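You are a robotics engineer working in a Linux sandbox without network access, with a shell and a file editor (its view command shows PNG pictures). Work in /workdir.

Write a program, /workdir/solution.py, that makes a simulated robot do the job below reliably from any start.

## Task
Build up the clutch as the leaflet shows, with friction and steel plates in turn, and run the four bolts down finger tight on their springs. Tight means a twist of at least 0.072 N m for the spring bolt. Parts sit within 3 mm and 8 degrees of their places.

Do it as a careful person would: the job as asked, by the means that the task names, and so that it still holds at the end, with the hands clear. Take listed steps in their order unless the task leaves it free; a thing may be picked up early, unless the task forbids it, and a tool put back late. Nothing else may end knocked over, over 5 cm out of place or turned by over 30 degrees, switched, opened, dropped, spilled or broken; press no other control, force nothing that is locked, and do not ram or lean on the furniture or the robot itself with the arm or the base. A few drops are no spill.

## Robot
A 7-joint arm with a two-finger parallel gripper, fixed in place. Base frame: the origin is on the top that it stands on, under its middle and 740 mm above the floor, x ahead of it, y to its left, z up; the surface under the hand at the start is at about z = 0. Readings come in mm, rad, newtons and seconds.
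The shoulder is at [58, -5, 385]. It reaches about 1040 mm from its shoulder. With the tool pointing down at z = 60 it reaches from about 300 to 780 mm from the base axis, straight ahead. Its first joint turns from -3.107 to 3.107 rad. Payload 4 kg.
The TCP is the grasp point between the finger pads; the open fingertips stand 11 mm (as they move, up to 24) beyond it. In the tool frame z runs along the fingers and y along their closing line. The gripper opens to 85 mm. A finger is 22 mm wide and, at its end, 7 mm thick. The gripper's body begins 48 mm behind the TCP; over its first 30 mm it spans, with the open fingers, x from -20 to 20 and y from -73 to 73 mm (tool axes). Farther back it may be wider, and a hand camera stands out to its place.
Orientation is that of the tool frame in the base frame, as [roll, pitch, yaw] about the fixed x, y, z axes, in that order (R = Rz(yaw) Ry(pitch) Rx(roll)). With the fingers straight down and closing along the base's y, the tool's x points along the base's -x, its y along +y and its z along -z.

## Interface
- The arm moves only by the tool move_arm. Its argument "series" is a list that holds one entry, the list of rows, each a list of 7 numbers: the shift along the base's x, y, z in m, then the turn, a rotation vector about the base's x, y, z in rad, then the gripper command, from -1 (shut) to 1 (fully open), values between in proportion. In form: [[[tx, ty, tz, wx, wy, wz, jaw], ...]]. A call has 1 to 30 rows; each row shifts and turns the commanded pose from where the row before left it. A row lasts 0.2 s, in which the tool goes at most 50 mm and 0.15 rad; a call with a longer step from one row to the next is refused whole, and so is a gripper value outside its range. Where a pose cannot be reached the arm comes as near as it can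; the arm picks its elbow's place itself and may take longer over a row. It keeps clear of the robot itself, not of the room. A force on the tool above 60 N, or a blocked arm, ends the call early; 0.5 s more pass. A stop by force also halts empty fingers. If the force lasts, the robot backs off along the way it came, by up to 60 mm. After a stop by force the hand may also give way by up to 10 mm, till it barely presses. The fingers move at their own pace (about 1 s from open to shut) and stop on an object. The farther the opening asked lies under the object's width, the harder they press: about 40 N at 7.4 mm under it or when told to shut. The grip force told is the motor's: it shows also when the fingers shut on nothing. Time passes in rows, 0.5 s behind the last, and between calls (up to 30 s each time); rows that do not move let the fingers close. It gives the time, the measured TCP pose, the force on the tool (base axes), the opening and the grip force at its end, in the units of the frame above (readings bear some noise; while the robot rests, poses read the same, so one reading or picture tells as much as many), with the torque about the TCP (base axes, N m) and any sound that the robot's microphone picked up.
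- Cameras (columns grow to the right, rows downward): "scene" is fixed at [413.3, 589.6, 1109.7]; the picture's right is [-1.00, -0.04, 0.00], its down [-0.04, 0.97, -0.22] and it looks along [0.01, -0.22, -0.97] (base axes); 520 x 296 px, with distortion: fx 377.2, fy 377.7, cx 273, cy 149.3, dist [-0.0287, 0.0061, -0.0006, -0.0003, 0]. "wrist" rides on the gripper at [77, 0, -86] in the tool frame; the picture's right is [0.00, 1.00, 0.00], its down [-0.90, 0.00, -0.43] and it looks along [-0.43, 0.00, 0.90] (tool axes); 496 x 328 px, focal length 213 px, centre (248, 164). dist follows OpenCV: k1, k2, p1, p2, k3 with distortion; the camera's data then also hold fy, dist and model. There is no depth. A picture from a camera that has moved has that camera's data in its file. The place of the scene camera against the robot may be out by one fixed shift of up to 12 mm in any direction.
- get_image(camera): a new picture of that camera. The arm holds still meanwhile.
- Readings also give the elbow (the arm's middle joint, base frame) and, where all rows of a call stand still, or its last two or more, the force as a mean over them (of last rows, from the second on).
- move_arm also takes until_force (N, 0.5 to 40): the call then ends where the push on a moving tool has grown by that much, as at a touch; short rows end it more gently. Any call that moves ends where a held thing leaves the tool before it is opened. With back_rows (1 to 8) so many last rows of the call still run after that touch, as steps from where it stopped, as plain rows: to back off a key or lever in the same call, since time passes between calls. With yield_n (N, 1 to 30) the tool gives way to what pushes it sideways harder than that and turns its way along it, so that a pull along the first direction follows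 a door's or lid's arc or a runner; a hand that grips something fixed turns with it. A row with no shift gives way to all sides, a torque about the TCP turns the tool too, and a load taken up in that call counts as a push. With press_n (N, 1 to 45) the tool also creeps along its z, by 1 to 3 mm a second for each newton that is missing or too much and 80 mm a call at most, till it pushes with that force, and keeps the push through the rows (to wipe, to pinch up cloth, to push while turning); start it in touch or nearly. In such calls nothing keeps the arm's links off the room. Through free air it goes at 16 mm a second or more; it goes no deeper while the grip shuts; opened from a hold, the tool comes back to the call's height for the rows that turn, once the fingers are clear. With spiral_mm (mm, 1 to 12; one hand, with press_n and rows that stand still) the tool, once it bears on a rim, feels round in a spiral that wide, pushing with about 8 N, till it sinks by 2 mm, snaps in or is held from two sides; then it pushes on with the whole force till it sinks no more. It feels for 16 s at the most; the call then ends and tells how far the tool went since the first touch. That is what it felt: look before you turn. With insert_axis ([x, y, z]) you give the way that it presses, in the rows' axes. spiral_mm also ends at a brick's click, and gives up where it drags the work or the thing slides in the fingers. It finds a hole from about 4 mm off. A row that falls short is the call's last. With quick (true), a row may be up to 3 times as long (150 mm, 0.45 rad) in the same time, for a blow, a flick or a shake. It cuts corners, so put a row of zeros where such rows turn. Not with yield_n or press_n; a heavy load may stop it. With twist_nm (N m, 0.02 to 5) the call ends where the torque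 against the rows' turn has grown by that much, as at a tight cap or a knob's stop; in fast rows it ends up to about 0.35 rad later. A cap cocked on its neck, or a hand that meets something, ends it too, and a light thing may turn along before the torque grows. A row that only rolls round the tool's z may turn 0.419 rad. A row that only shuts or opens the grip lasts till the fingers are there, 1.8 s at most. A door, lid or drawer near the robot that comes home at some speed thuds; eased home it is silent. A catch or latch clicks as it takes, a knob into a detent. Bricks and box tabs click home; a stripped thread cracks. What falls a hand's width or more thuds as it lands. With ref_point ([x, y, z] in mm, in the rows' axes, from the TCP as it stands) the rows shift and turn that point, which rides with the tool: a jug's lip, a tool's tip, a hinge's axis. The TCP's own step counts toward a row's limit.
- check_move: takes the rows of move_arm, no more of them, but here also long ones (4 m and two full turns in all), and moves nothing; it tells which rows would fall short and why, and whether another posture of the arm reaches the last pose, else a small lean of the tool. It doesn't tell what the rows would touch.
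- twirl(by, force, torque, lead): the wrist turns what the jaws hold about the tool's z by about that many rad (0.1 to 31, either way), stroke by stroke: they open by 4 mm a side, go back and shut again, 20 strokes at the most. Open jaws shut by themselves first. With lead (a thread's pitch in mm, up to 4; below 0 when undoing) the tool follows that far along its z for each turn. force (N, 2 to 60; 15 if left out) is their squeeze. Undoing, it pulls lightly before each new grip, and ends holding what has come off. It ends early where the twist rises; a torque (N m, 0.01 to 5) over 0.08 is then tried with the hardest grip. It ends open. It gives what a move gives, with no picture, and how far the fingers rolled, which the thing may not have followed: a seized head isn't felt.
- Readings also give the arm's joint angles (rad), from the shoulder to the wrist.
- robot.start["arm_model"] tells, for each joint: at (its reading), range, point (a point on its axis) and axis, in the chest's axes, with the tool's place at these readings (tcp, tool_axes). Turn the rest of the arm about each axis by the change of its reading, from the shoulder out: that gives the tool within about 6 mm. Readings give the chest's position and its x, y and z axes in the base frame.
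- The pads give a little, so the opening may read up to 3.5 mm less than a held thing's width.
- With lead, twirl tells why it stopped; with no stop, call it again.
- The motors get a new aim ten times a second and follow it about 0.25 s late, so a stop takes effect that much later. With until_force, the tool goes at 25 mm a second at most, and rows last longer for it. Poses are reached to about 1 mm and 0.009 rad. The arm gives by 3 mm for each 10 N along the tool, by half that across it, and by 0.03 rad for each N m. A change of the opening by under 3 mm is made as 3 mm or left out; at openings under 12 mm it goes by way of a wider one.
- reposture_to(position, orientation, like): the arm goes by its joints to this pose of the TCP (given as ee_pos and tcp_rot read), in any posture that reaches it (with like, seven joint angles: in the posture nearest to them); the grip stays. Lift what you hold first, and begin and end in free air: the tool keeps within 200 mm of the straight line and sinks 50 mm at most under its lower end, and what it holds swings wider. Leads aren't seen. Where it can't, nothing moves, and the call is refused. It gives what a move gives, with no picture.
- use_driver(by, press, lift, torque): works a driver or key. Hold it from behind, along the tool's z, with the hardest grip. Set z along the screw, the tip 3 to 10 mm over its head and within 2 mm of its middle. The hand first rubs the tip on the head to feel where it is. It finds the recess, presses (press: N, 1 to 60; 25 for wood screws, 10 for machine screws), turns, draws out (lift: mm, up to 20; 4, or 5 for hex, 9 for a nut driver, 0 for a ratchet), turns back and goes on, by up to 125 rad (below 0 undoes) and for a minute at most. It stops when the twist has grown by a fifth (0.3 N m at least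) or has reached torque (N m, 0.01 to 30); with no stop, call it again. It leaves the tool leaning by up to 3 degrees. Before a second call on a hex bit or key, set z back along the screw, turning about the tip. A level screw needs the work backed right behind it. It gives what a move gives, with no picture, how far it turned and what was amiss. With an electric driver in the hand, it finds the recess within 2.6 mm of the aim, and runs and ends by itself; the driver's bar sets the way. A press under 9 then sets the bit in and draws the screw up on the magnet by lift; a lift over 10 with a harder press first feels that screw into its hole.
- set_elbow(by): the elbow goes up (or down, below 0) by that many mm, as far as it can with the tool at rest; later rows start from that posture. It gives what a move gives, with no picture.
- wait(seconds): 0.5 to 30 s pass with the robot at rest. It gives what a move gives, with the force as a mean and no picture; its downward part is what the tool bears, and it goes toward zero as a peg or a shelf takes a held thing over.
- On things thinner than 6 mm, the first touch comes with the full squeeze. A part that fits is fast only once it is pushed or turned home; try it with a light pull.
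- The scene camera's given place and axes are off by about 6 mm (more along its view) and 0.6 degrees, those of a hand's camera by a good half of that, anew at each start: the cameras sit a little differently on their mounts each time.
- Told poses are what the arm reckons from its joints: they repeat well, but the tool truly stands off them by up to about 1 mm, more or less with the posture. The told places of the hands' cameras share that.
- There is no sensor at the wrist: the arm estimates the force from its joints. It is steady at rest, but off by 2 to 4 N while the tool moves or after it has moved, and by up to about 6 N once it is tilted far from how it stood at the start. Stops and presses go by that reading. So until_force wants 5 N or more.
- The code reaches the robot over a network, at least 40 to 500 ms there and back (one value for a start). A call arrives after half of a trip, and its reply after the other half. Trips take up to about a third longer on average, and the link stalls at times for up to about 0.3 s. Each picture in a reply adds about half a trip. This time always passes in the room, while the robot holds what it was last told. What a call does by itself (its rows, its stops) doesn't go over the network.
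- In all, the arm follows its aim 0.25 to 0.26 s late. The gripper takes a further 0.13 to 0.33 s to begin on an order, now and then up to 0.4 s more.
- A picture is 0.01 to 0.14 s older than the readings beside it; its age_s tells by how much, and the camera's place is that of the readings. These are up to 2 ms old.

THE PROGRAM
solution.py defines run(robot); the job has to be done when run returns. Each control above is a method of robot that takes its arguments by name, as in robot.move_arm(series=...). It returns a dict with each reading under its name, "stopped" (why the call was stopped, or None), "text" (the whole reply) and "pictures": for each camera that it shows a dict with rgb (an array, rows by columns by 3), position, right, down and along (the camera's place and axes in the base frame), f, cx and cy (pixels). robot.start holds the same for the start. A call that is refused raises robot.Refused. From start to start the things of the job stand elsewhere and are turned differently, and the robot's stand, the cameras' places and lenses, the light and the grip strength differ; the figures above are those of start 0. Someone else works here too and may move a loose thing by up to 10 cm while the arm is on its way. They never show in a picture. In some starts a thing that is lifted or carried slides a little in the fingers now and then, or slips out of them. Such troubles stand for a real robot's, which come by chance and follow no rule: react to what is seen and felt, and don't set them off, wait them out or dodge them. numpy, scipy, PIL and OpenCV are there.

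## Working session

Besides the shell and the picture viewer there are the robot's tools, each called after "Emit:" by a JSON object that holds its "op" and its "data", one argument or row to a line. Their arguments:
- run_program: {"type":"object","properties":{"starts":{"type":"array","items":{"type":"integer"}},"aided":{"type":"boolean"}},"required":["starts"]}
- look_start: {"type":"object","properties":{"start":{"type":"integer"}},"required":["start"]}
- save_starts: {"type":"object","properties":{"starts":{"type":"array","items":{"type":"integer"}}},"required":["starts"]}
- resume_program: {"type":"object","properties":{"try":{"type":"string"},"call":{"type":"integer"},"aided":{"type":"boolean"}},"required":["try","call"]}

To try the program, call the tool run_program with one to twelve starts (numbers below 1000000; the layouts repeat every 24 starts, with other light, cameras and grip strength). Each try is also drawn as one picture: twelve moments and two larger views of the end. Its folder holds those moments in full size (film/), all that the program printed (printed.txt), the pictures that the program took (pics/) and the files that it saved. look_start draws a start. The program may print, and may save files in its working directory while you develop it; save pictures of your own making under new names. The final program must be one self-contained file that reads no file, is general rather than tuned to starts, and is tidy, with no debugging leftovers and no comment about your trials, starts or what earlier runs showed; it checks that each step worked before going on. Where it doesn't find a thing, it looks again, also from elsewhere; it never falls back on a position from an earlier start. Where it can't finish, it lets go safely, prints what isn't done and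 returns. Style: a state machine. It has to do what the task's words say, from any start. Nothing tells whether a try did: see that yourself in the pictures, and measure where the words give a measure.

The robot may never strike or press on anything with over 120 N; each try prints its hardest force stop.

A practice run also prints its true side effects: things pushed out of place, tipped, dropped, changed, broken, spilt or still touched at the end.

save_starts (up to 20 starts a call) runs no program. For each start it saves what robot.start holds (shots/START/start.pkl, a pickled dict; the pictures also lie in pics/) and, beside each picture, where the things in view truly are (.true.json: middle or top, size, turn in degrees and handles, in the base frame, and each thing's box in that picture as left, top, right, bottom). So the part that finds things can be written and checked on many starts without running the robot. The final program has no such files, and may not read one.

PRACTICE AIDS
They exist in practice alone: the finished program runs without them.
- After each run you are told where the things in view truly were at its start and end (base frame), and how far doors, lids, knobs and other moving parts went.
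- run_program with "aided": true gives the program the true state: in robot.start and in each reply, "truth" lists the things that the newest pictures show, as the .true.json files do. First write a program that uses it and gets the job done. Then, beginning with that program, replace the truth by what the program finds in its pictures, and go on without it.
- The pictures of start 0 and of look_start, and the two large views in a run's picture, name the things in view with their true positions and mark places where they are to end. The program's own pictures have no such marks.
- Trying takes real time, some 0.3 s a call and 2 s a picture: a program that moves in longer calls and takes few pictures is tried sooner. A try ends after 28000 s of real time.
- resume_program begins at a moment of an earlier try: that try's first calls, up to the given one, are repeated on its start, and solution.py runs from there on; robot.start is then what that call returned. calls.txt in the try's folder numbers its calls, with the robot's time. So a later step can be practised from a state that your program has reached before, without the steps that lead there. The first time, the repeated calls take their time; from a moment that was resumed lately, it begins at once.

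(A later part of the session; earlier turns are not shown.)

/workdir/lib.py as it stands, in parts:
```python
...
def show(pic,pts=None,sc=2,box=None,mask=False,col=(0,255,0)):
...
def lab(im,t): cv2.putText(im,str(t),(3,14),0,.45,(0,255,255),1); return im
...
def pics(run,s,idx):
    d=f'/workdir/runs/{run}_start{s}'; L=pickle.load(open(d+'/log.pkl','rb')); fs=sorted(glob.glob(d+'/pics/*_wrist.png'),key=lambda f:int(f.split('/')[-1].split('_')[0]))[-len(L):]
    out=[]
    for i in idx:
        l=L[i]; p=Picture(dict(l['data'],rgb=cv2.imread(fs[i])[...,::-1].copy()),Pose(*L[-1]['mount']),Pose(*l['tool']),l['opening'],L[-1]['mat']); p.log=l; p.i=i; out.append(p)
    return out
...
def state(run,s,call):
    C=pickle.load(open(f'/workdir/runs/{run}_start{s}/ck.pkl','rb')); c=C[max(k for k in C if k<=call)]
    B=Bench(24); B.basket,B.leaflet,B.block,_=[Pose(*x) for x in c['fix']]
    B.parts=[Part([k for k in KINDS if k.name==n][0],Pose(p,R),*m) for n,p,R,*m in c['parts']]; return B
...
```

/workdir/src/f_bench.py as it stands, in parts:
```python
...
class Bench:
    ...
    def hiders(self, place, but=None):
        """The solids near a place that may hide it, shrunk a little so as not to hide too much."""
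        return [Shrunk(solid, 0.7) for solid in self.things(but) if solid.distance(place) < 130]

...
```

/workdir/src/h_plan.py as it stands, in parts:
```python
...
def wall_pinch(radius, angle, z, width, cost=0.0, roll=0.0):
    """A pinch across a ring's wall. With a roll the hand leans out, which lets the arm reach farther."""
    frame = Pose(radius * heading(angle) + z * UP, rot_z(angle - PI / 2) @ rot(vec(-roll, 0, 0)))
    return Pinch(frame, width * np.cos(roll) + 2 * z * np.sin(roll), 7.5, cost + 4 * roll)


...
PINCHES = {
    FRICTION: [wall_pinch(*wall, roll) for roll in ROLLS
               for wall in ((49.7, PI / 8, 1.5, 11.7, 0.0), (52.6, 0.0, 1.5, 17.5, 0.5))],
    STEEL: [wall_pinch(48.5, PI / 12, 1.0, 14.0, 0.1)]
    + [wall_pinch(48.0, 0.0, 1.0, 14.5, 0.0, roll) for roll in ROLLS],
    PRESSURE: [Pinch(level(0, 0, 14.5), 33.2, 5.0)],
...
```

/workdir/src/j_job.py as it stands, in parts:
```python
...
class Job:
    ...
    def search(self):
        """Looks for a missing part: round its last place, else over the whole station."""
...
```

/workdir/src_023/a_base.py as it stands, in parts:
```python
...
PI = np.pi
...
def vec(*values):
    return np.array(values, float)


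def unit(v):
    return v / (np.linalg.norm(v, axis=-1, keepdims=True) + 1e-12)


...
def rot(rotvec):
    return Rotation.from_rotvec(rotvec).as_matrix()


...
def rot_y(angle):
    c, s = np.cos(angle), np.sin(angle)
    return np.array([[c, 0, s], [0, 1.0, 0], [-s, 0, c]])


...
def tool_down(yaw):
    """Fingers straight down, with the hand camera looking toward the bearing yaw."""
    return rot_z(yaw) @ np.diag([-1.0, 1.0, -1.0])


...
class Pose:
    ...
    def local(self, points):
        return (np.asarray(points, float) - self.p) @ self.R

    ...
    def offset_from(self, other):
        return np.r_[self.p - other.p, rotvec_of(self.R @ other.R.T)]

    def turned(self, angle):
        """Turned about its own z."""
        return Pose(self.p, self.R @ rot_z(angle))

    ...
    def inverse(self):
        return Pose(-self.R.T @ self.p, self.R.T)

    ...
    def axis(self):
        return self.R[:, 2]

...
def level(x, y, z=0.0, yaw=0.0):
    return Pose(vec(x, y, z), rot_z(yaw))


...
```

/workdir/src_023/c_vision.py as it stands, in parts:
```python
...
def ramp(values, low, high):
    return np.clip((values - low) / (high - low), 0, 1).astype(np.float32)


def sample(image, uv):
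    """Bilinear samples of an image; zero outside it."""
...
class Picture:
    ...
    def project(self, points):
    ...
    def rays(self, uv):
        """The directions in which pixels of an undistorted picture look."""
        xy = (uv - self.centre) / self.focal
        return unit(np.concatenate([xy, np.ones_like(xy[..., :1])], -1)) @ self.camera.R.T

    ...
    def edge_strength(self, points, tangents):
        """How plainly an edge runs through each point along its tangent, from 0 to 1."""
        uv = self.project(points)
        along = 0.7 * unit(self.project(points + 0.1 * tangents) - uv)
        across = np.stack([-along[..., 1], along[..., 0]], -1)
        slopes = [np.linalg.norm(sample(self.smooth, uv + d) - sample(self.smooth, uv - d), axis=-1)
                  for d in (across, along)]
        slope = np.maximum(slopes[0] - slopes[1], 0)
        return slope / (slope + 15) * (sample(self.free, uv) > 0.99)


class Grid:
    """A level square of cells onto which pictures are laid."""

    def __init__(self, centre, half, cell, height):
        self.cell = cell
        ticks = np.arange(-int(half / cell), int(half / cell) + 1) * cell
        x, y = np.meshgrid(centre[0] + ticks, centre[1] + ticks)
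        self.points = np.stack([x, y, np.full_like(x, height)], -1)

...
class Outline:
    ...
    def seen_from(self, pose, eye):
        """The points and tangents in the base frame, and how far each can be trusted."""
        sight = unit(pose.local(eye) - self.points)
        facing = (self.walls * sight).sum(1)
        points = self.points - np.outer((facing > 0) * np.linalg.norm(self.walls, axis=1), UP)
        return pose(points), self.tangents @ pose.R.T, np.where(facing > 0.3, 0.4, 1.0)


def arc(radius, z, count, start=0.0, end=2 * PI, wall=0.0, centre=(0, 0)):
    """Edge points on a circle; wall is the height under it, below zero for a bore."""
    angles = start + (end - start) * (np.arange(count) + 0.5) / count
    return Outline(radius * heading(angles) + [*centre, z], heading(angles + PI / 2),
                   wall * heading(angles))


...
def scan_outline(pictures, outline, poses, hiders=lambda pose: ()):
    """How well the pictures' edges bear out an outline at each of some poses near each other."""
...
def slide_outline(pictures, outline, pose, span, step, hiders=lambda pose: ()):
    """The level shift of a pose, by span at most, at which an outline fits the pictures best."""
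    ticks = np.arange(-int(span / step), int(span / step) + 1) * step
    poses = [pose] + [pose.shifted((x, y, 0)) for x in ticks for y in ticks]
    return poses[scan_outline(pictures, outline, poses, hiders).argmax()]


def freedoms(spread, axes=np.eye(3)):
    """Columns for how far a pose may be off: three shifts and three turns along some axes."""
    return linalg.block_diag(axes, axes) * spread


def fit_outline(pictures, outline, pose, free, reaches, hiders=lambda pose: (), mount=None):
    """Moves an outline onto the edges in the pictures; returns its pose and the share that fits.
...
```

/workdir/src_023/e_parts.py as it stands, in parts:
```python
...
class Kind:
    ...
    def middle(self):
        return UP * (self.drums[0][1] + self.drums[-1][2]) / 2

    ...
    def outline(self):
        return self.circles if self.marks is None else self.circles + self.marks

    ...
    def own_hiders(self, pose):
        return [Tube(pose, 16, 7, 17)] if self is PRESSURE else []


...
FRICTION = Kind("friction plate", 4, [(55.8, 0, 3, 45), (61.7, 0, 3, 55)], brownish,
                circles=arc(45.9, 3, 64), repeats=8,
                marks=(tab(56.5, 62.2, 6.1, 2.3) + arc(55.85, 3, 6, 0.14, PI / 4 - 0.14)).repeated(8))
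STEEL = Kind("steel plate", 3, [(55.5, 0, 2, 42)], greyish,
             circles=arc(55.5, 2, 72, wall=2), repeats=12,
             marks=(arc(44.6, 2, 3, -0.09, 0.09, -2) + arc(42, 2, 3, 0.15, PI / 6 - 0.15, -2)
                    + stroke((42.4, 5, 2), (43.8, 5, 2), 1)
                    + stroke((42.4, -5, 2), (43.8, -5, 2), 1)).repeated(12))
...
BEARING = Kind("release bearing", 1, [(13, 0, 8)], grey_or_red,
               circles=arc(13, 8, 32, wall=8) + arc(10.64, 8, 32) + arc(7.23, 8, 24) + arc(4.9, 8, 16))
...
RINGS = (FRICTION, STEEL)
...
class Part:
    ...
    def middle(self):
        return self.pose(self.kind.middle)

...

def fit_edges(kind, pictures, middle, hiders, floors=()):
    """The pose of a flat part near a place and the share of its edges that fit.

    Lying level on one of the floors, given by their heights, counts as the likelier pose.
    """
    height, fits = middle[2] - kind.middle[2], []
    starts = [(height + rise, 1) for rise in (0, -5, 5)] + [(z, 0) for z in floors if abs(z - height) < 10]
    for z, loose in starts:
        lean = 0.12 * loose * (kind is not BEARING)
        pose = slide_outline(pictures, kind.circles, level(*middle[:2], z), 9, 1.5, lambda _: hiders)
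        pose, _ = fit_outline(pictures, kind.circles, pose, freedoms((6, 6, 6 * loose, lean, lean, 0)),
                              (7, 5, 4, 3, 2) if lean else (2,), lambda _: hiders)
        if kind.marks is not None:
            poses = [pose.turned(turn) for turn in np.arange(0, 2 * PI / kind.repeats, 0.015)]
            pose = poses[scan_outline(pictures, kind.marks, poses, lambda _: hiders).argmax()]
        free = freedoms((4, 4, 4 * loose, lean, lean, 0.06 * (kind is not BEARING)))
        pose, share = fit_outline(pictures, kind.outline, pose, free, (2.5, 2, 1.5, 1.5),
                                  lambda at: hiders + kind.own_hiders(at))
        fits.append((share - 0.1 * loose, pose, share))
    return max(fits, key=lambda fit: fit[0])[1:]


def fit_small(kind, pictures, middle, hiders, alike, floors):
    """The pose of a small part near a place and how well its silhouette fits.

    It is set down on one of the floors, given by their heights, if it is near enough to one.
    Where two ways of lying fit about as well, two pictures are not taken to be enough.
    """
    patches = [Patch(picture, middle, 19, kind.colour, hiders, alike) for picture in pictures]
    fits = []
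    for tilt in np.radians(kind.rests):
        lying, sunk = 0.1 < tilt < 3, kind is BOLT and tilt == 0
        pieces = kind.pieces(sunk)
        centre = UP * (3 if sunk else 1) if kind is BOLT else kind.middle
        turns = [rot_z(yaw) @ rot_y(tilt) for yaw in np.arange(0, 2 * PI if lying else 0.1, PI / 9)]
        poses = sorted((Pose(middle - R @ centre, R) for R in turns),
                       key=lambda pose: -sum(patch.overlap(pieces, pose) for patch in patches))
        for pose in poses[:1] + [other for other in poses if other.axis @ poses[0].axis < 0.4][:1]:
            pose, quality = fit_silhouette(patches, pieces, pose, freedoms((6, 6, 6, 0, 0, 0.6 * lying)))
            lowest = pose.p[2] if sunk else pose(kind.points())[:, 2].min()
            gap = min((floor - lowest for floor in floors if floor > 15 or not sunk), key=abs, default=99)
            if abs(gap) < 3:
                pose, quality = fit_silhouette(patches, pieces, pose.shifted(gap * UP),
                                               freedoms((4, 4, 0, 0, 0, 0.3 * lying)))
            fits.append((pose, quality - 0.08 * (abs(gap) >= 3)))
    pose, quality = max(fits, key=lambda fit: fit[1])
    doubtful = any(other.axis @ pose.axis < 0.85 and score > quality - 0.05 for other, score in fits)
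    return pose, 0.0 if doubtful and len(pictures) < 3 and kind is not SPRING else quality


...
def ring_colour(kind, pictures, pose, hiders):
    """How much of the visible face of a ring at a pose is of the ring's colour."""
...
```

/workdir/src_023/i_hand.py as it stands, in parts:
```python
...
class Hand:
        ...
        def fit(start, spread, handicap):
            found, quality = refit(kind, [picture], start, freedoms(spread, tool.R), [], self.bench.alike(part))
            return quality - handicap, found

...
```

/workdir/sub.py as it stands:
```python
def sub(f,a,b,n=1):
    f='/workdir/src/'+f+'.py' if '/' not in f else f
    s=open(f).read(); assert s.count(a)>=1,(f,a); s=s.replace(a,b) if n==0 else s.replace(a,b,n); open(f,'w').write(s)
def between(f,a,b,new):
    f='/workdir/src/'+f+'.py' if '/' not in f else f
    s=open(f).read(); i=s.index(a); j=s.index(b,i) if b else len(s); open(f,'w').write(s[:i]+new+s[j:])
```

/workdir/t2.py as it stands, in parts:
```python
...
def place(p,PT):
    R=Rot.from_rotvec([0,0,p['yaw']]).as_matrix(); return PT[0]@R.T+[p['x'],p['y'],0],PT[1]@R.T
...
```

View /workdir/v/a.png

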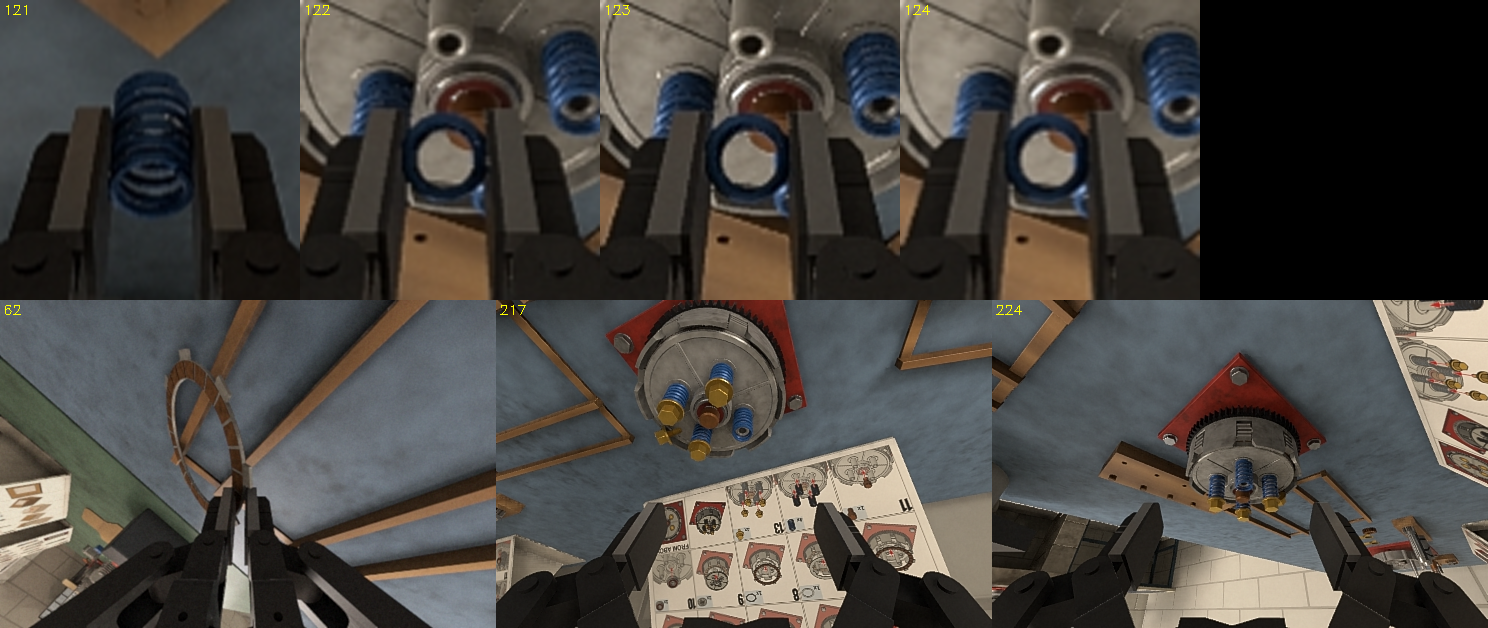

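```bash
cd /workdir && cat x2.py x3.py x4.py | cut -c1-220; for r in 017_start16 019_start16; do echo "-- $r"; grep -v '^\s*$' runs/$r/printed.txt | cut -c1-170 | head -40; done
```

```text
RESUME,STOP={1:(('016',178),7),4:(('016',170),7),19:(('016',163),7),20:(('016',555),16),16:(('016',204),6),12:(('016',150),7),10:(('016',296),99),7:(('016',310),10)}[START]
_ch=Job.choose
def ch(self):
    if len(self.bench.fitted())>=STOP: return None
    return _ch(self)
Job.choose=ch; PATIENCE=12
if START==12:
    _put=Hand.put; DONE=set()
    def put(self,part,grip,target):
        n=len(self.bench.fitted())
        if target.name=='basket' and n<7 and n not in DONE:
            DONE.add(n); e=[(0,0,4),(0,0,8),(2.5,0,0),(0,0,15),(0,0,-20),(3,0,-9),(4,3,3)][n]; note('inject',e)
            target=replace(target,poses=[p.nudged(vec(e[0],e[1],0,0,0,np.radians(e[2]))) for p in target.poses])
        return _put(self,part,grip,target)
    Hand.put=put
if START==20:
    _look=Eyes.look
    def look(self,*a,**k):
        try: return _look(self,*a,**k)
        except NoWay:
            pickle.dump((self.arm.reading,a[:4]),open('noview.pkl','wb')); raise
    Eyes.look=look
if START==16:
    def body(robot):
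        job=restore(robot,*RESUME); arm=ARM[0]=job.arm
        job.part=part=min(job.bench.loose(STEEL),key=lambda p:p.pose.p[2]); part.pose=level(*job.bench.basket((81,361,0))[:2])
        for press,under in ((10,3),(10,20),(20,3),(5,3),(20,20),(0,2),(35,3)):
            try:
                job.inspect(); part.shunned.clear(); job.plan(); g=job.grip; job.hand.reach(part,g); pr(arm,'reached')
                ex=dict(press_n=press) if press else {}
                arm.call('move_arm',series=[arm.still(5)],**ex); pr(arm,'pressed')
                arm.jaw=max(-1,(g.pinch.width-under)/42.5-1); arm.call('move_arm',series=[arm.still(5)],**ex); pr(arm,'shut %d %d'%(press,under))
                arm.line(arm.pose.shifted(10*UP),3); pr(arm,'lift'); arm.lift(30); job.eyes.snap(); pr(arm,'lift'); tr('steel',job.bench.basket,part.middle,30)
                arm.set_jaws(0); pr(arm,'hard'); job.eyes.snap(); tr('steel',job.bench.basket,part.middle,30)
                arm.lift(-33); arm.set_jaws(25); arm.lift(40)
            except Trouble as e: print('Trouble',e); arm.lift(30)
if START==10: exec(open('/workdir/x1.py').read())
RESUME=('016',204)
def p2(arm,t): note(t,'z %.1f w %.1f g %.1f'%(arm.pose.p[2],arm.opening,arm.reading['grasp_force']),arm.force,arm.stopped[:30])
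def body(robot):
    job=restore(robot,*RESUME); arm=ARM[0]=job.arm; B=job.bench
    job.part=part=min(B.loose(STEEL),key=lambda p:p.pose.p[2]); part.pose=level(*B.basket((81,361,0))[:2])
    def after(back):
        arm.line(arm.pose.shifted(10*UP),3); p2(arm,'lift'); arm.lift(30); job.eyes.snap(); p2(arm,'lift'); tr('steel',B.basket,part.middle,30)
        arm.lift(-33); arm.set_jaws(back); arm.lift(40)
    for mode,lean,pi,ask in (('in',0,0,0),('lean',20,1,0),('lean',40,1,0),('lean',10,0,0),('lean',30,0,11),('in',0,1,0)):
        try:
            job.inspect(); part.shunned.clear(); pl=Planner(arm,B,part); note('---',mode,lean,pi,ask)
            if mode=='lean':
                pinch=PINCHES[STEEL][pi]; a=np.radians(lean); R=pinch.frame.R@rot_y(a)@tool_down(0)
                hold=Pose(pinch.frame.p*[1,1,0]+R@(0,0,-24.2),R); low=hold(finger_points(20)); k=low[:,2].argmin()
                hold.p=hold.p-pinch.frame.R[:,0]*((low[k]-pinch.frame.p)@pinch.frame.R[:,0])*0.8+UP*(0.7-low[k,2])
                _,g=pl.best_grip(pinch,hold); job.hand.reach(part,g)
                arm.call('move_arm',series=[arm.still(5)],press_n=8,insert_axis=[0,0,-1]); p2(arm,'pressed')
                arm.jaw=ask/42.5-1; arm.call('move_arm',series=[arm.still(5)],press_n=8,insert_axis=[0,0,-1]); p2(arm,'shut'); after(25)
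            else:
                tools=[Pose(part.pose.p+22*UP,part.pose.R@tool_down(k*PI/6+pi*PI/12)) for k in range(12)]; t=tools[pl.cheapest(tools,np.zeros(12))[1]]
                arm.set_jaws(60); arm.travel(t.shifted(30*UP)); arm.settle(t.shifted(4*UP)); arm.lower(t.shifted(-8*UP),6)
                for o in (60,64,68,72,76,80):
                    arm.jaw=o/42.5-1; arm.call('move_arm',series=[arm.still(6)],press_n=8); p2(arm,'open %d'%o)
                    if arm.opening<o-1.5: break
                after(55)
        except Trouble as e: print('Trouble',e); arm.lift(30)
# injected experiments
if START in (5,):
    _rd=Hand.run_down
    def rd(self,bolt):
        ok=_rd(self,bolt); arm=self.arm; n=len(self.bench.fitted(BOLT))
        if ok and n>1:
            arm.lower(Pose(vec(*arm.pose.p[:2],BOLT_SEAT+3.5+24.2),arm.pose.R),7)
            for t in ((0.2,0.3),(0.3,0.5),(0.5,0.9))[n-2]:
                r=arm.call('twirl',by=4,force=15,torque=t,lead=1.0); arm.jaw=arm.opening/42.5-1; pr(arm,'ladder %.1f'%t)
                head=arm.pose((0,0,21)); arm.line(Pose(vec(*head[:2],117.7),swing(arm.pose.axis,-UP)@arm.pose.R),4,touch=12)
            self.rise_over(110)
        elif ok:
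            arm.lower(Pose(vec(*arm.pose.p[:2],BOLT_SEAT+3.5+24.2),arm.pose.R),7); arm.set_jaws(0); pr(arm,'shut')
            for k in range(6):
                arm.call('move_arm',series=[[[0,0,0,0,0,-np.radians(1.5),-1]]+arm.still(2)]); pr(arm,'slow')
                if abs(arm.reading['moment'][2])>0.3: break
            arm.set_jaws(21); self.rise_over(110)
        return ok
    Hand.run_down=rd
-- 017_start16
#210/1 371s measure steel plate 2 0.88 [80.5 361.7 1.0] 0.00
#210/1 371s ===== 5 steel plate [80.5 361.7 1.0] tilt 0 2
      T steel plate [81.0 361.5 1.0] yaw -145 tilt 0
#210/1 371s plan basket 0.00 w 14.50 24.50 lean 0.00 [0.0 0.0 23.7] t 11.01
#213/2 385s hover steel plate 0.86 [-0.0 0.2 0.2 | 0.2 0.2 0.1]
#217/2 391s reached [474.6, -56.8, 23.9] [-3.14, 0.004, 0.082] w 24.80 0.10 F [0.3, -1.6, 1.5] M [0.18, 0.19, 0.05] stopped in row 1: the force on the tool changed by as 
#218/2 392s pressed [474.5, -56.8, 23.8] [3.142, 0.002, 0.082] w 24.80 0.50 F [-1.9, -1.5, 10.3] M [0.2, 0.19, 0.07]  {'mean force': [-1.55, -1.35, 9.39]}
#219/2 395s shut 10 3 [476.3, -56.9, 25.7] [3.14, -0.005, 0.082] w 8.80 1.20 F [0.3, -1.5, 10.9] M [-0.03, 0.14, -0.01]  {'mean force': [0.31, -1.42, 10.59]}
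#220/2 396s lift [474.9, -57.1, 31.1] [3.142, -0.002, 0.084] w 11.60 0.10 F [-0.6, -1.1, -0.3] M [-0.08, -0.04, -0.02]  
#222/3 397s lift [474.2, -56.9, 61.3] [3.142, -0.002, 0.084] w 11.60 0.00 F [-0.3, -1.4, -0.7] M [0.03, 0.21, 0.09]  
      T steel plate [81.0 361.5 1.0] yaw -145 tilt 0
#223/3 398s hard [474.2, -57.0, 61.0] [3.142, -0.002, 0.084] w 0.00 35.10 F [-0.3, -1.3, -0.6] M [-0.01, 0.21, 0.1]  {'mean force': [-0.29, -1.3, -0.63]}
      T steel plate [81.0 361.5 1.0] yaw -145 tilt 0
#232/6 409s measure steel plate 2 0.86 [80.2 361.8 1.0] 0.00
#232/6 409s ===== 5 steel plate [80.2 361.8 1.0] tilt 0 2
      T steel plate [81.0 361.5 1.0] yaw -145 tilt 0
#232/6 409s plan basket 0.00 w 14.50 24.50 lean 0.00 [0.0 0.0 23.7] t 8.90
#235/7 425s hover steel plate 0.86 [0.3 -0.2 0.2 | 0.1 0.2 0.0]
#239/7 430s reached [475.4, -56.6, 23.8] [-3.141, 0.0, 0.084] w 25.20 0.00 F [-0.8, -1.2, 0.5] M [0.04, -0.03, 0.23] stopped in row 1: the force on the tool changed by as
#240/7 432s pressed [475.4, -56.6, 23.7] [-3.141, 0.0, 0.084] w 25.20 0.20 F [-2.8, -0.9, 9.4] M [0.07, 0.01, 0.22]  {'mean force': [-2.81, -0.93, 9.36]}
#241/7 434s shut 10 20 [477.0, -55.7, 25.4] [3.14, -0.007, 0.085] w 0.00 32.90 F [-0.6, 0.1, 10.8] M [0.11, 0.01, 0.11]  {'mean force': [-0.44, 0.01, 10.12]}
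#242/7 436s lift [475.0, -56.1, 30.0] [3.14, -0.002, 0.084] w 0.00 34.20 F [-0.3, -1.0, -0.2] M [0.1, 0.01, -0.1]  
#244/8 437s lift [474.9, -56.3, 60.1] [3.138, -0.003, 0.086] w 0.00 34.90 F [-0.2, -0.9, -0.2] M [0.08, -0.05, 0.03]  
      T steel plate [80.0 361.5 1.0] yaw -146 tilt 0
#245/8 438s hard [474.7, -56.3, 59.7] [3.14, -0.002, 0.086] w 0.00 34.90 F [-0.4, -1.0, -0.3] M [0.09, -0.08, 0.02]  {'mean force': [-0.37, -0.9, -0.28]}
      T steel plate [80.0 361.5 1.0] yaw -146 tilt 0
#254/11 448s measure steel plate 2 0.86 [79.8 361.2 1.0] 0.00
#254/11 448s ===== 5 steel plate [79.8 361.2 1.0] tilt 0 2
      T steel plate [80.0 361.5 1.0] yaw -146 tilt 0
#254/11 448s plan basket 0.00 w 14.50 24.50 lean 0.00 [0.0 0.0 23.7] t 6.98
#257/12 462s hover steel plate 0.87 [0.1 -0.2 0.3 | 0.2 0.3 0.0]
#260/12 466s reached [473.3, -57.7, 24.1] [-3.138, 0.009, 0.082] w 24.40 0.00 F [-1.1, -2.4, 0.3] M [0.12, 0.03, -0.04] stopped in row 1: the force on the tool changed by
#261/12 468s pressed [473.3, -58.0, 23.8] [-3.138, 0.004, 0.082] w 24.80 2.20 F [-6.2, -1.9, 20.2] M [0.19, 0.0, -0.09]  {'mean force': [-5.75, -1.89, 17.66]}
#262/12 471s shut 20 3 [475.6, -58.4, 25.7] [-3.14, 0.005, 0.08] w 10.40 2.30 F [-2.3, -3.3, 19.9] M [0.32, 0.05, 0.1]  {'mean force': [-2.37, -3.28, 20.37]}
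#264/12 474s lift [476.2, -58.8, 35.7] [-3.14, 0.004, 0.08] w 12.70 0.10 F [-0.6, -2.0, 0.3] M [0.18, 0.03, 0.11]  
#266/13 475s lift [475.4, -57.9, 65.8] [-3.14, 0.004, 0.08] w 12.70 0.00 F [0.2, -1.0, -0.9] M [-0.04, 0.03, -0.08]  
      T steel plate [81.0 360.5 1.0] yaw -146 tilt 0
#267/13 476s hard [476.1, -58.3, 66.2] [-3.14, 0.004, 0.08] w 0.00 34.80 F [0.1, -1.4, -0.8] M [0.08, 0.02, -0.06]  {'mean force': [0.22, -1.32, -0.73]}
      T steel plate [81.0 360.5 1.0] yaw -146 tilt 0
#276/16 487s measure steel plate 2 0.88 [80.3 360.4 1.0] 0.00
-- 019_start16
#210/1 372s measure steel plate 2 0.86 [80.5 361.6 1.0] 0.00
#210/1 372s ===== 5 steel plate [80.5 361.6 1.0] tilt 0 2
      T steel plate [81.0 361.5 1.0] yaw -145 tilt 0
#210/1 372s --- in 0 0 0
#217/1 382s open 60 z 18.7 w 60.8 g 1.2 [-2.9 -1.2 7.7] 
#218/1 384s open 64 z 17.4 w 65.3 g 1.1 [-2.6 -0.7 7.5] 
#219/1 386s open 68 z 16.6 w 68.4 g 1.8 [-2.3 -0.6 7.7] 
#220/1 388s open 72 z 16.4 w 73.2 g 5.0 [-1.5 -1.1 8.1] 
#221/1 390s open 76 z 15.3 w 76.8 g 1.8 [-0.5 -0.7 7.1] 
#222/1 392s open 80 z 14.0 w 80.3 g 2.6 [-0.6 -0.7 7.3] 
#223/1 393s lift z 20.8 w 80.0 g 0.1 [0.1 -1.6 -0.3] 
#225/2 394s lift z 50.4 w 80.0 g 0.0 [-0.9 -2.7 -0.2] 
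      T steel plate [81.0 361.5 1.0] yaw -145 tilt 0
#233/4 405s measure steel plate 2 0.88 [80.6 361.8 1.0] 0.00
#233/4 405s ===== 5 steel plate [80.6 361.8 1.0] tilt 0 2
      T steel plate [81.0 361.5 1.0] yaw -145 tilt 0
#233/4 405s --- lean 20 1 0
#236/5 411s hover steel plate 0.84 [-0.1 -0.3 0.4 | 0.2 0.1 -0.0]
#240/5 417s pressed z 26.1 w 24.8 g 0.1 [-0.5 -2.2 7.2] 
#241/5 420s shut z 27.2 w 0.0 g 33.2 [0.3 -1.7 8.4] 
#242/5 421s lift z 32.3 w 0.0 g 33.5 [1.1 -1.5 -1.2] 
#244/6 422s lift z 62.0 w 0.0 g 33.2 [0.5 -0.9 0.5] 
      T steel plate [80.0 362.5 1.0] yaw -146 tilt 0
#252/8 434s measure steel plate 2 0.86 [80.1 362.2 1.0] 0.00
#252/8 434s ===== 5 steel plate [80.1 362.2 1.0] tilt 0 2
      T steel plate [80.0 362.5 1.0] yaw -146 tilt 0
#252/8 434s --- lean 40 1 0
#256/9 442s hover steel plate 0.79 [0.1 -0.2 0.4 | -0.1 0.2 -0.1]
#261/9 449s pressed z 25.3 w 24.4 g 0.0 [1.6 -1.8 6.7] 
#262/9 452s shut z 26.6 w 0.0 g 33.0 [0.8 -0.3 8.1] 
#263/9 453s lift z 31.4 w 0.0 g 34.6 [0.9 -1.6 -1.8] 
#265/10 454s lift z 61.2 w 0.0 g 35.0 [2.0 -1.3 -0.3] 
      T steel plate [79.0 365.5 1.0] yaw -145 tilt 0
#274/12 469s measure steel plate 2 0.90 [78.3 365.2 1.0] 0.00
#274/12 469s ===== 5 steel plate [78.3 365.2 1.0] tilt 0 2
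      T steel plate [79.0 365.5 1.0] yaw -145 tilt 0
#274/12 469s --- lean 10 0 0
#277/13 479s hover steel plate 0.89 [-0.3 0.2 0.2 | -0.3 -0.0 -0.5]
#281/13 485s pressed z 25.5 w 24.1 g 0.1 [-0.7 -1.2 7.9] 
#282/13 486s shut z 26.8 w 0.0 g 34.7 [-1.3 -1.6 1.0] 
```

```bash
cd /workdir && cp -r src src_024 && cat > p6.py <<'E'
from sub import *
# --- edges for the sweep
sub('c_vision','''        return slope / (slope + 15) * (sample(self.free, uv) > 0.99)
''','''        return slope / (slope + 15) * (sample(self.free, uv) > 0.99)

    def edge_planes(self):
        """For each pixel, how plain an edge is there and the normal of its plane with the camera."""
        slopes = np.stack(np.gradient(self.smooth, axis=(0, 1)), -1)
        sizes = np.linalg.norm(slopes, axis=-1)
        slope = np.take_along_axis(slopes, sizes.argmax(-1)[..., None, None], 2)[:, :, 0]
        uv = np.moveaxis(np.indices(self.free.shape)[::-1], 0, -1)
        normal = unit(np.cross(self.rays(uv), self.rays(uv + unit(slope) * [1, -1])))
        return ramp(sizes.max(-1), 2, 7) * self.free, normal.astype(np.float32)
''')
between('e_parts','def fit_edges(','def fit_small(','''def sweep_plate(kind, pictures, place, count):
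    """Rough poses, the likeliest first, of a plate that may lie aslant or high up near a place."""
    cell, rim, layers = 3.0, 20, 44
    ticks = cell * np.arange(-52, 53)
    cells = np.stack(np.meshgrid(place[0] + ticks, place[1] + ticks, cell * np.arange(layers), indexing="ij"), -1)
    views = [(picture.project(cells).astype(np.float32), *picture.edge_planes()) for picture in pictures]
    colour = sum(sample(kind.colour(picture) * picture.free, uv) for picture, (uv, *_) in zip(pictures, views))

    @functools.cache
    def edges_along(way):
        matches = [(plain * ramp(np.abs(normal @ unit(np.float32(way))), 0.35, 0.15), uv) for uv, plain, normal in views]
        return np.uint8(30 * sum(sample(cv2.blur(cv2.dilate(match, np.ones((3, 3))), (3, 3)), uv) for match, uv in matches))

    top = kind.drums[0][2]
    edges = arc(55.6, 0, 40) + (arc(kind.drums[0][3] + 1, 0, 32) if kind in RINGS else arc(15, 12, 12))
    face, colour, found = arc(50, 0, 24).points, np.uint8(30 * colour), []
    for lean in (vec(x + y % 2 / 2, 0.87 * y, 0) * 0.15 for x in range(-9, 9) for y in range(-9, 10)):
        R, low = rot(lean), int(np.ceil(56 * np.sin(np.linalg.norm(lean)) / cell))
        if np.linalg.norm(lean) > 1.15:
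            continue
        ways = np.round(3 * edges.tangents @ R.T * np.sign(edges.tangents @ R[0] + 1e-9)[:, None])
        score = np.zeros(np.subtract(cells.shape[:3], (2 * rim, 2 * rim, 2 * max(low, 4))), np.uint16)
        corners = np.round(np.vstack([edges.points, face]) @ R.T / cell + (rim, rim, low)).astype(int)
        for volume, corner in zip([*map(edges_along, map(tuple, ways))] + [colour] * len(face), corners):
            score += volume[tuple(map(slice, corner, corner + score.shape))]
        for _ in range(3):
            k = np.array(np.unravel_index(score.argmax(), score.shape))
            found.append((int(score.max()), Pose(cells[tuple(k + (rim, rim, low))] - top * R[:, 2], R)))
            score[tuple(map(slice, np.maximum(k - 4, 0), k + 5))] = 0
    poses = []
    for _, pose in sorted(found, key=lambda item: -item[0]):
        if all(np.linalg.norm(pose.offset_from(other) * [1, 1, 1, 50, 50, 0]) > 13 for other in poses):
            poses.append(pose)
    return poses[:count]


def trim_flat(kind, pictures, pose, hiders, loose=1):
    """Moves a flat part onto its edges from a rough pose; returns the pose and the share that fits."""
    lean = 0.12 * loose * (kind is not BEARING)
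    pose, _ = fit_outline(pictures, kind.circles, pose, freedoms((6, 6, 6 * loose, lean, lean, 0)),
                          (7, 5, 4, 3, 2) if lean else (2,), lambda _: hiders)
    if kind.marks is not None:
        poses = [pose.turned(turn) for turn in np.arange(0, 2 * PI / kind.repeats, 0.015)]
        pose = poses[scan_outline(pictures, kind.marks, poses, lambda _: hiders).argmax()]
    free = freedoms((4, 4, 4 * loose, lean, lean, 0.06 * (kind is not BEARING)))
    return fit_outline(pictures, kind.outline, pose, free, (2.5, 2, 1.5, 1.5), lambda at: hiders + kind.own_hiders(at))


def fit_edges(kind, pictures, middle, hiders, floors=()):
    """The pose of a flat part near a place and the share of its edges that fit.

    Lying level on one of the floors, given by their heights, counts as the likelier pose.
    """
    height, fits = middle[2] - kind.middle[2], []
    starts = [(height + rise, 1) for rise in (0, -5, 5)] + [(z, 0) for z in floors if abs(z - height) < 10]
    for z, loose in starts:
        pose = slide_outline(pictures, kind.circles, level(*middle[:2], z), 9, 1.5, lambda _: hiders)
        pose, share = trim_flat(kind, pictures, pose, hiders, loose)
        fits.append((share - 0.1 * loose, pose, share))
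    return max(fits, key=lambda fit: fit[0])[1:]


''')
E
python p6.py && cat > t27.py <<'E'
exec(open('lib.py').read())
B=state('023',18,260); b=B.basket
for idx in ([67,68],[67,68,69],[67,68,69,70],[63,64]):
    P=pics('023',18,idx); t0=time.time(); S=sweep_plate(FRICTION,P,b((0,-20,0)),12); t1=time.time()
    hid=B.hiders(b((0,0,60)))
    R=[trim_flat(FRICTION,P,s,hid) for s in S]
    print(idx,'%.1f %.1f s'%(t1-t0,time.time()-t1))
    for s,(p,q) in list(zip(S,R))[:6]: print('   ',b.local(s.p).round(),round(np.degrees(s.tilt)),'->',b.local(p.p).round(1),round(np.degrees(p.tilt)),round(q,2),round(ring_colour(FRICTION,P,p,hid),2))
E
python t27.py
```

```text
[67, 68] 7.6 1.7 s
    [ 37. -44.  46.] 38 -> [ 32.9 -45.6  40.1] 38 0.53 0.65
    [ 35. -38.  61.] 38 -> [ 34.  -35.8  58.8] 34 0.33 0.45
    [ 37. -44.  34.] 38 -> [ 32.9 -45.1  38.3] 38 0.4 0.5
    [ 35. -37.  43.] 46 -> [ 34.  -41.   39.5] 42 0.4 0.53
    [ 41. -44.  49.] 53 -> [ 39.5 -46.5  42.7] 48 0.43 0.51
    [ 34. -42.  40.] 48 -> [ 32.2 -45.4  38.9] 42 0.46 0.6
[67, 68, 69] 8.5 2.7 s
    [ 37. -44.  46.] 38 -> [ 35.5 -42.7  47.4] 40 0.51 0.78
    [ 37. -44.  34.] 38 -> [ 34.8 -45.2  35.4] 39 0.36 0.53
    [ 35. -37.  43.] 46 -> [ 33.9 -38.5  39. ] 45 0.31 0.56
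    [ 35. -38.  61.] 38 -> [ 33.8 -35.9  60.1] 34 0.38 0.4
    [ 41. -48.  46.] 53 -> [ 38.9 -47.5  44.1] 48 0.42 0.51
    [ 34. -42.  40.] 48 -> [ 33.2 -43.1  42.4] 42 0.48 0.61
[67, 68, 69, 70] 9.5 3.8 s
    [ 35. -42.  49.] 38 -> [ 35.8 -42.5  46.9] 40 0.57 0.78
    [ 35. -37.  43.] 46 -> [ 32.6 -38.4  40.8] 46 0.36 0.54
    [ 37. -44.  34.] 38 -> [ 35.8 -42.3  46.8] 40 0.58 0.77
    [ 41. -48.  46.] 53 -> [ 39.1 -45.8  45.8] 51 0.4 0.49
    [-4. 79. 55.] 54 -> [-6.3 80.9 54.4] 53 0.4 0.62
    [ 31. -42.  45.] 31 -> [ 33.8 -41.6  44.6] 34 0.44 0.67
[63, 64] 9.1 1.7 s
    [-129.  -16.   40.] 46 -> [-135.9  -18.7   32.2] 46 0.54 0.7
    [ 37. -44.  49.] 38 -> [ 35.7 -42.6  48.6] 40 0.52 0.81
    [-121.  -28.   46.] 46 -> [-121.3  -26.9   46.9] 45 0.46 0.67
    [-17.  80.  43.] 46 -> [-20.2  80.1  42.6] 44 0.44 0.49
    [-15.  69.  58.] 39 -> [-15.8  73.9  48.3] 44 0.42 0.53
    [-8. 88. 56.] 62 -> [-3.7 88.  57.2] 64 0.31 0.7
```

```bash
cd /workdir && cat > t28.py <<'E'
exec(open('lib.py').read())
B=state('023',18,260); b=B.basket
P=pics('023',18,[67,68,69,70]); S=sweep_plate(FRICTION,P,b((0,-20,0)),1); hid=B.hiders(b((0,0,60)))
p,q=trim_flat(FRICTION,P,S[0],hid); print(q); p,q=trim_flat(FRICTION,P,p,hid); print(q,b.local(p.p),[fit_outline([x],FRICTION.outline,p,freedoms((1,1,1,.01,.01,.01)),(1.5,),lambda _:hid)[1] for x in P])
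cv2.imwrite('v/a.png',np.hstack([show(x,FRICTION.outline.seen_from(p,x.camera.p)[0],sc=3,box=200,col=(0,255,0)) for x in P]))
E
python t28.py
```

```text
0.5716162943495401
0.5624178712220762 [ 35.76794593 -42.48943035  46.96912572] [0.578125, 0.6263157894736842, 0.5797872340425532, 0.5078534031413613]
```

View /workdir/v/a.png

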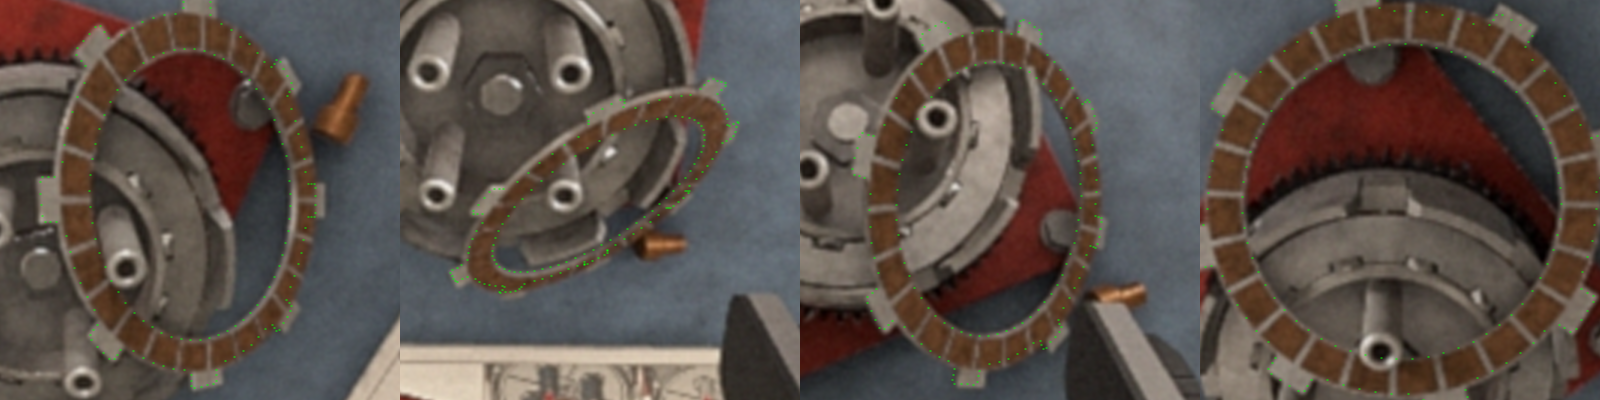

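```bash
cd /workdir && cat > t29.py <<'E'
exec(open('lib.py').read())
import re
Q={}
for d in sorted(glob.glob('runs/016_start*')+glob.glob('runs/023_start*')):
    for l in open(d+'/printed.txt'):
        m=re.search(r' hold (\w+) plate (\d+) (\S+) (\S+) \[(.*)\|(.*)\] (\S+)',l)
        if m:
            Q.setdefault(m.group(1),[]).append(float(m.group(4)))
            off=np.abs(np.array(m.group(5).split(),float)).max(); ang=np.abs(np.array(m.group(6).split(),float)).max()
            if off>3 or ang>4 or float(m.group(4))<0.55: print(d[5:],l.strip()[:110])
for k,v in Q.items(): print(k,np.percentile(v,[5,10,25,50,90]))
P=pics('023',3,[59,60]); 
for p in P:
    tool=p.tool; best=[]
    pinch=PINCHES[STEEL][1]
    for flip in (0,PI):
      for lean in (-15,15):
        R=pinch.frame.R@rot_y(np.radians(lean))@tool_down(flip); hold=Pose(pinch.frame.p+R@(0,0,-19.6),R); pose=tool@hold.inverse
        if p.project(pose.p)[0]<248: continue
        pv=Pose(pose(pinch.frame.p),tool.R); t0=time.time(); out=[]
        for x,z,roll,pitch in itertools.product((0,-6,6),(0,4),(0,-.2,.2),(0,-.15,.15,-.3,.3,-.5,.5)):
            s=pv@Pose(vec(x,0,z),rot(vec(roll,pitch,0)))@pv.inverse@pose
            f,q=trim_flat(STEEL,[p],s,[]); out.append((q,(x,z,roll,pitch),f))
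        out.sort(key=lambda o:-o[0]); print(p.i,lean,time.time()-t0,[(round(q,2),a,(f.offset_from(pose).reshape(2,3)@tool.R).ravel().round(2).tolist()) for q,a,f in out[:2]], sum(o[0]>.6 for o in out))
E
python t29.py
```

```text
016_start0 #119/34 221s hold friction plate 31 0.39 0.49 [-0.0 1.7 3.5 | 3.7 -3.8 0.4] 11.50
016_start10 #66/21 163s hold friction plate 31 0.52 0.52 [0.9 0.1 -0.8 | 0.2 1.7 -0.5] 11.60
016_start11 #283/80 567s hold friction plate 31 0.37 0.37 [1.6 -0.4 -2.2 | 0.5 1.6 1.2] 11.60
016_start19 #352/105 1300s hold friction plate 31 0.40 0.40 [-1.4 1.3 2.2 | -1.8 -0.3 0.9] 16.00
016_start19 #355/106 1306s hold friction plate 31 0.36 0.36 [0.1 1.3 0.4 | 0.6 1.0 0.2] 16.00
016_start19 #358/107 1309s hold friction plate 31 0.36 0.39 [5.7 -1.1 -1.0 | 0.0 0.3 -1.0] 16.00
016_start19 #361/108 1312s hold friction plate 31 0.35 0.37 [4.1 -1.3 2.3 | 3.0 -1.0 0.6] 16.00
016_start21 #40/16 121s hold pressure plate 5 0.39 0.77 [-8.8 -0.2 -0.2 | -0.0 -32.2 4.1] 32.80
016_start21 #176/48 334s hold friction plate 31 0.45 0.45 [1.6 -1.5 -1.5 | -2.7 -0.1 -0.9] 11.60
016_start21 #235/62 427s hold friction plate 31 0.52 0.52 [0.7 -1.3 -2.2 | -1.6 1.8 -0.3] 11.20
016_start4 #161/42 308s hold steel plate 31 0.38 0.56 [0.2 -0.2 2.8 | -4.4 -0.1 0.8] 13.20
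016_start7 #238/64 402s hold steel plate 31 0.42 0.42 [0.8 0.8 0.6 | 1.2 -1.3 -0.3] 14.50
023_start13 #241/63 456s hold friction plate 7 0.46 0.78 [0.8 -1.4 4.0 | -5.9 0.4 0.2] 11.60
023_start14 #42/16 117s hold pressure plate 23 0.43 0.83 [3.5 -1.4 -3.1 | -0.2 0.2 -0.5] 32.80
023_start15 #182/48 360s hold friction plate 31 0.46 0.46 [1.7 -1.2 3.1 | -0.8 -0.6 1.1] 11.60
023_start17 #173/48 329s hold friction plate 31 0.44 0.50 [2.5 -2.9 2.4 | 0.9 6.7 1.7] 11.50
023_start18 #225/58 391s hold friction plate 31 0.16 0.17 [1.9 0.2 -0.5 | -1.8 -9.5 0.5] 8.20
023_start18 #247/62 425s hold friction plate 31 0.17 0.23 [-0.1 -0.9 1.8 | -1.8 9.3 1.5] 6.60
023_start23 #152/42 277s hold steel plate 1 0.78 0.78 [0.3 0.8 0.5 | -4.2 -0.0 0.9] 12.20
023_start23 #177/48 314s hold friction plate 31 0.42 0.44 [2.1 -1.8 -0.3 | 0.7 6.7 1.6] 11.20
023_start3 #173/48 310s hold friction plate 31 0.15 0.15 [-1.1 -0.7 1.3 | -0.3 -2.8 -0.4] 11.20
023_start3 #220/59 392s hold steel plate 31 0.26 0.37 [5.7 0.1 0.6 | 0.7 8.2 0.2] 12.80
023_start3 #224/60 398s hold steel plate 31 0.24 0.31 [6.2 -0.1 0.2 | -0.2 8.3 0.0] 12.80
023_start3 #227/61 401s hold steel plate 31 0.20 0.31 [-4.2 -0.3 -0.3 | 0.8 -15.1 0.4] 12.80
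023_start3 #230/62 403s hold steel plate 31 0.28 0.29 [6.1 0.5 -0.4 | -0.6 8.6 -1.8] 12.80
023_start6 #162/44 316s hold friction plate 22 0.55 0.76 [3.3 -2.4 -1.9 | -0.1 0.0 0.8] 12.00
023_start6 #166/45 329s hold friction plate 7 0.50 0.72 [-1.5 1.2 3.3 | -0.6 0.0 -0.0] 12.00
pressure [0.681 0.7   0.74  0.77  0.85 ]
friction [0.4515 0.566  0.72   0.76   0.82  ]
steel [0.65 0.68 0.71 0.75 0.8 ]
59 -15 1.195255994796753 [(0.64, (0, 4, 0, 0.5), [8.79, 0.27, 0.29, 0.01, 0.65, -0.18]), (0.63, (6, 0, 0, 0.5), [8.87, 0.08, 0.18, 0.01, 0.65, -0.18])] 4
59 15 1.2771596908569336 [(0.63, (0, 4, 0, 0.15), [8.36, 0.07, 0.18, -0.04, 0.13, -0.18]), (0.63, (6, 0, 0, 0), [8.36, 0.07, 0.18, -0.04, 0.13, -0.17])] 9
60 -15 1.280296802520752 [(0.38, (6, 4, -0.2, 0.5), [5.16, 1.19, -4.27, -0.14, 0.46, -0.39]), (0.37, (-6, 0, 0, 0.3), [-3.98, -2.23, 0.02, -0.02, 0.32, -0.04])] 0
60 15 1.2905418872833252 [(0.73, (6, 4, 0, 0.15), [8.15, 1.16, 0.17, -0.03, 0.13, -0.17]), (0.72, (6, 0, 0, 0.15), [8.16, 1.16, 0.17, -0.03, 0.13, -0.17])] 3
```

```bash
cd /workdir && cat > t30.py <<'E'
exec(open('lib.py').read())
import re
ims=[]
for run,s,i,kind in (('016',0,34,FRICTION),('016',11,80,FRICTION),('016',21,48,FRICTION),('016',7,64,STEEL),('023',15,48,FRICTION),('023',17,48,FRICTION),('023',23,48,FRICTION),('023',3,48,FRICTION)):
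    p,=pics(run,s,[i]); tool=p.tool; out=[]
    for flip,lean,roll,z in itertools.product((0,PI),np.arange(-45,46,7.5),(-.15,0,.15,.3),(15,19,23)):
        pinch=wall_pinch(49.7,PI/8,1.5,11.7,0,roll)
        R=pinch.frame.R@rot_y(np.radians(lean))@tool_down(flip); hold=Pose(pinch.frame.p+R@(0,0,-z),R); pose=tool@hold.inverse
        if ring_colour(kind,[p],pose,[])<.3: continue
        f,q=trim_flat(kind,[p],pose,[]); out.append((q,(round(flip),lean,roll,z),f))
    out.sort(key=lambda o:-o[0]); q,a,f=out[0]
    T=[l for l in open(f'runs/{run}_start{s}/printed.txt') if ' plan ' in l and int(l.split('/')[1].split()[0])<i][-1]
    print(run,s,i,round(q,2),a,'normal in tool',(f.axis@tool.R).round(2),'centre',tool.local(f.p).round(1),sum(o[0]>.6 for o in out),len(out),T.strip()[20:90])
    ims.append(lab(show(p,kind.outline.seen_from(f,p.camera.p)[0],sc=1)[20:290,50:446],f'{run} {s} {i}'))
cv2.imwrite('v/a.png',np.vstack([np.hstack(ims[:4]),np.hstack(ims[4:])]))
E
python t30.py
```

```text
016 0 34 0.73 (3, np.float64(0.0), 0, 23) normal in tool [-0.07  0.09 -0.99] centre [ 0.8 50.3 21.7] 3 155 sket 0.00 w 11.70 21.70 lean 2.96 [-0.0 -0.0 16.7] t 1.95
016 11 80 0.54 (0, np.float64(-22.5), 0, 15) normal in tool [-0.38 -0.01 -0.93] centre [  1.6 -51.9  16.6] 0 216 sket 0.00 w 11.70 21.70 lean 20.35 [0.0 -0.0 16.7] t 4.59
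016 21 48 0.78 (0, np.float64(22.5), -0.15, 23) normal in tool [ 0.17  0.01 -0.99] centre [  2.3 -52.4  15.5] 10 245 sket 0.00 w 11.70 21.70 lean 10.24 [-0.0 -0.0 16.7] t 1.57
016 7 64 0.74 (0, np.float64(-7.5), 0, 23) normal in tool [-0.   -0.08 -1.  ] centre [  0.2 -48.   19.8] 4 156 sket 0.00 w 14.50 24.50 lean 0.03 [0.0 0.0 16.6] t 0.57
023 15 48 0.84 (0, np.float64(-7.5), 0, 23) normal in tool [-0.09 -0.09 -0.99] centre [  2.  -50.1  24.6] 2 292 sket 0.00 w 11.70 21.70 lean 5.00 [-0.0 -0.0 16.7] t 1.87
023 17 48 0.77 (0, np.float64(15.0), 0, 15) normal in tool [ 0.08  0.   -1.  ] centre [  1.3 -51.9  15.9] 14 259 sket 0.00 w 11.70 21.70 lean 5.00 [0.0 0.0 16.7] t 1.55
023 23 48 0.76 (0, np.float64(-7.5), -0.15, 23) normal in tool [ 0.06  0.   -1.  ] centre [  0.8 -52.5  15.5] 8 244 sket 0.00 w 11.70 21.70 lean 5.00 [0.0 0.0 16.7] t 1.26
023 3 48 0.54 (3, np.float64(45.0), -0.15, 15) normal in tool [-0.76 -0.12 -0.64] centre [-1.4 53.9  9.8] 0 43 sket 0.00 w 12.04 22.04 lean 13.93 [-0.0 0.0 16.7] t 0.82
```

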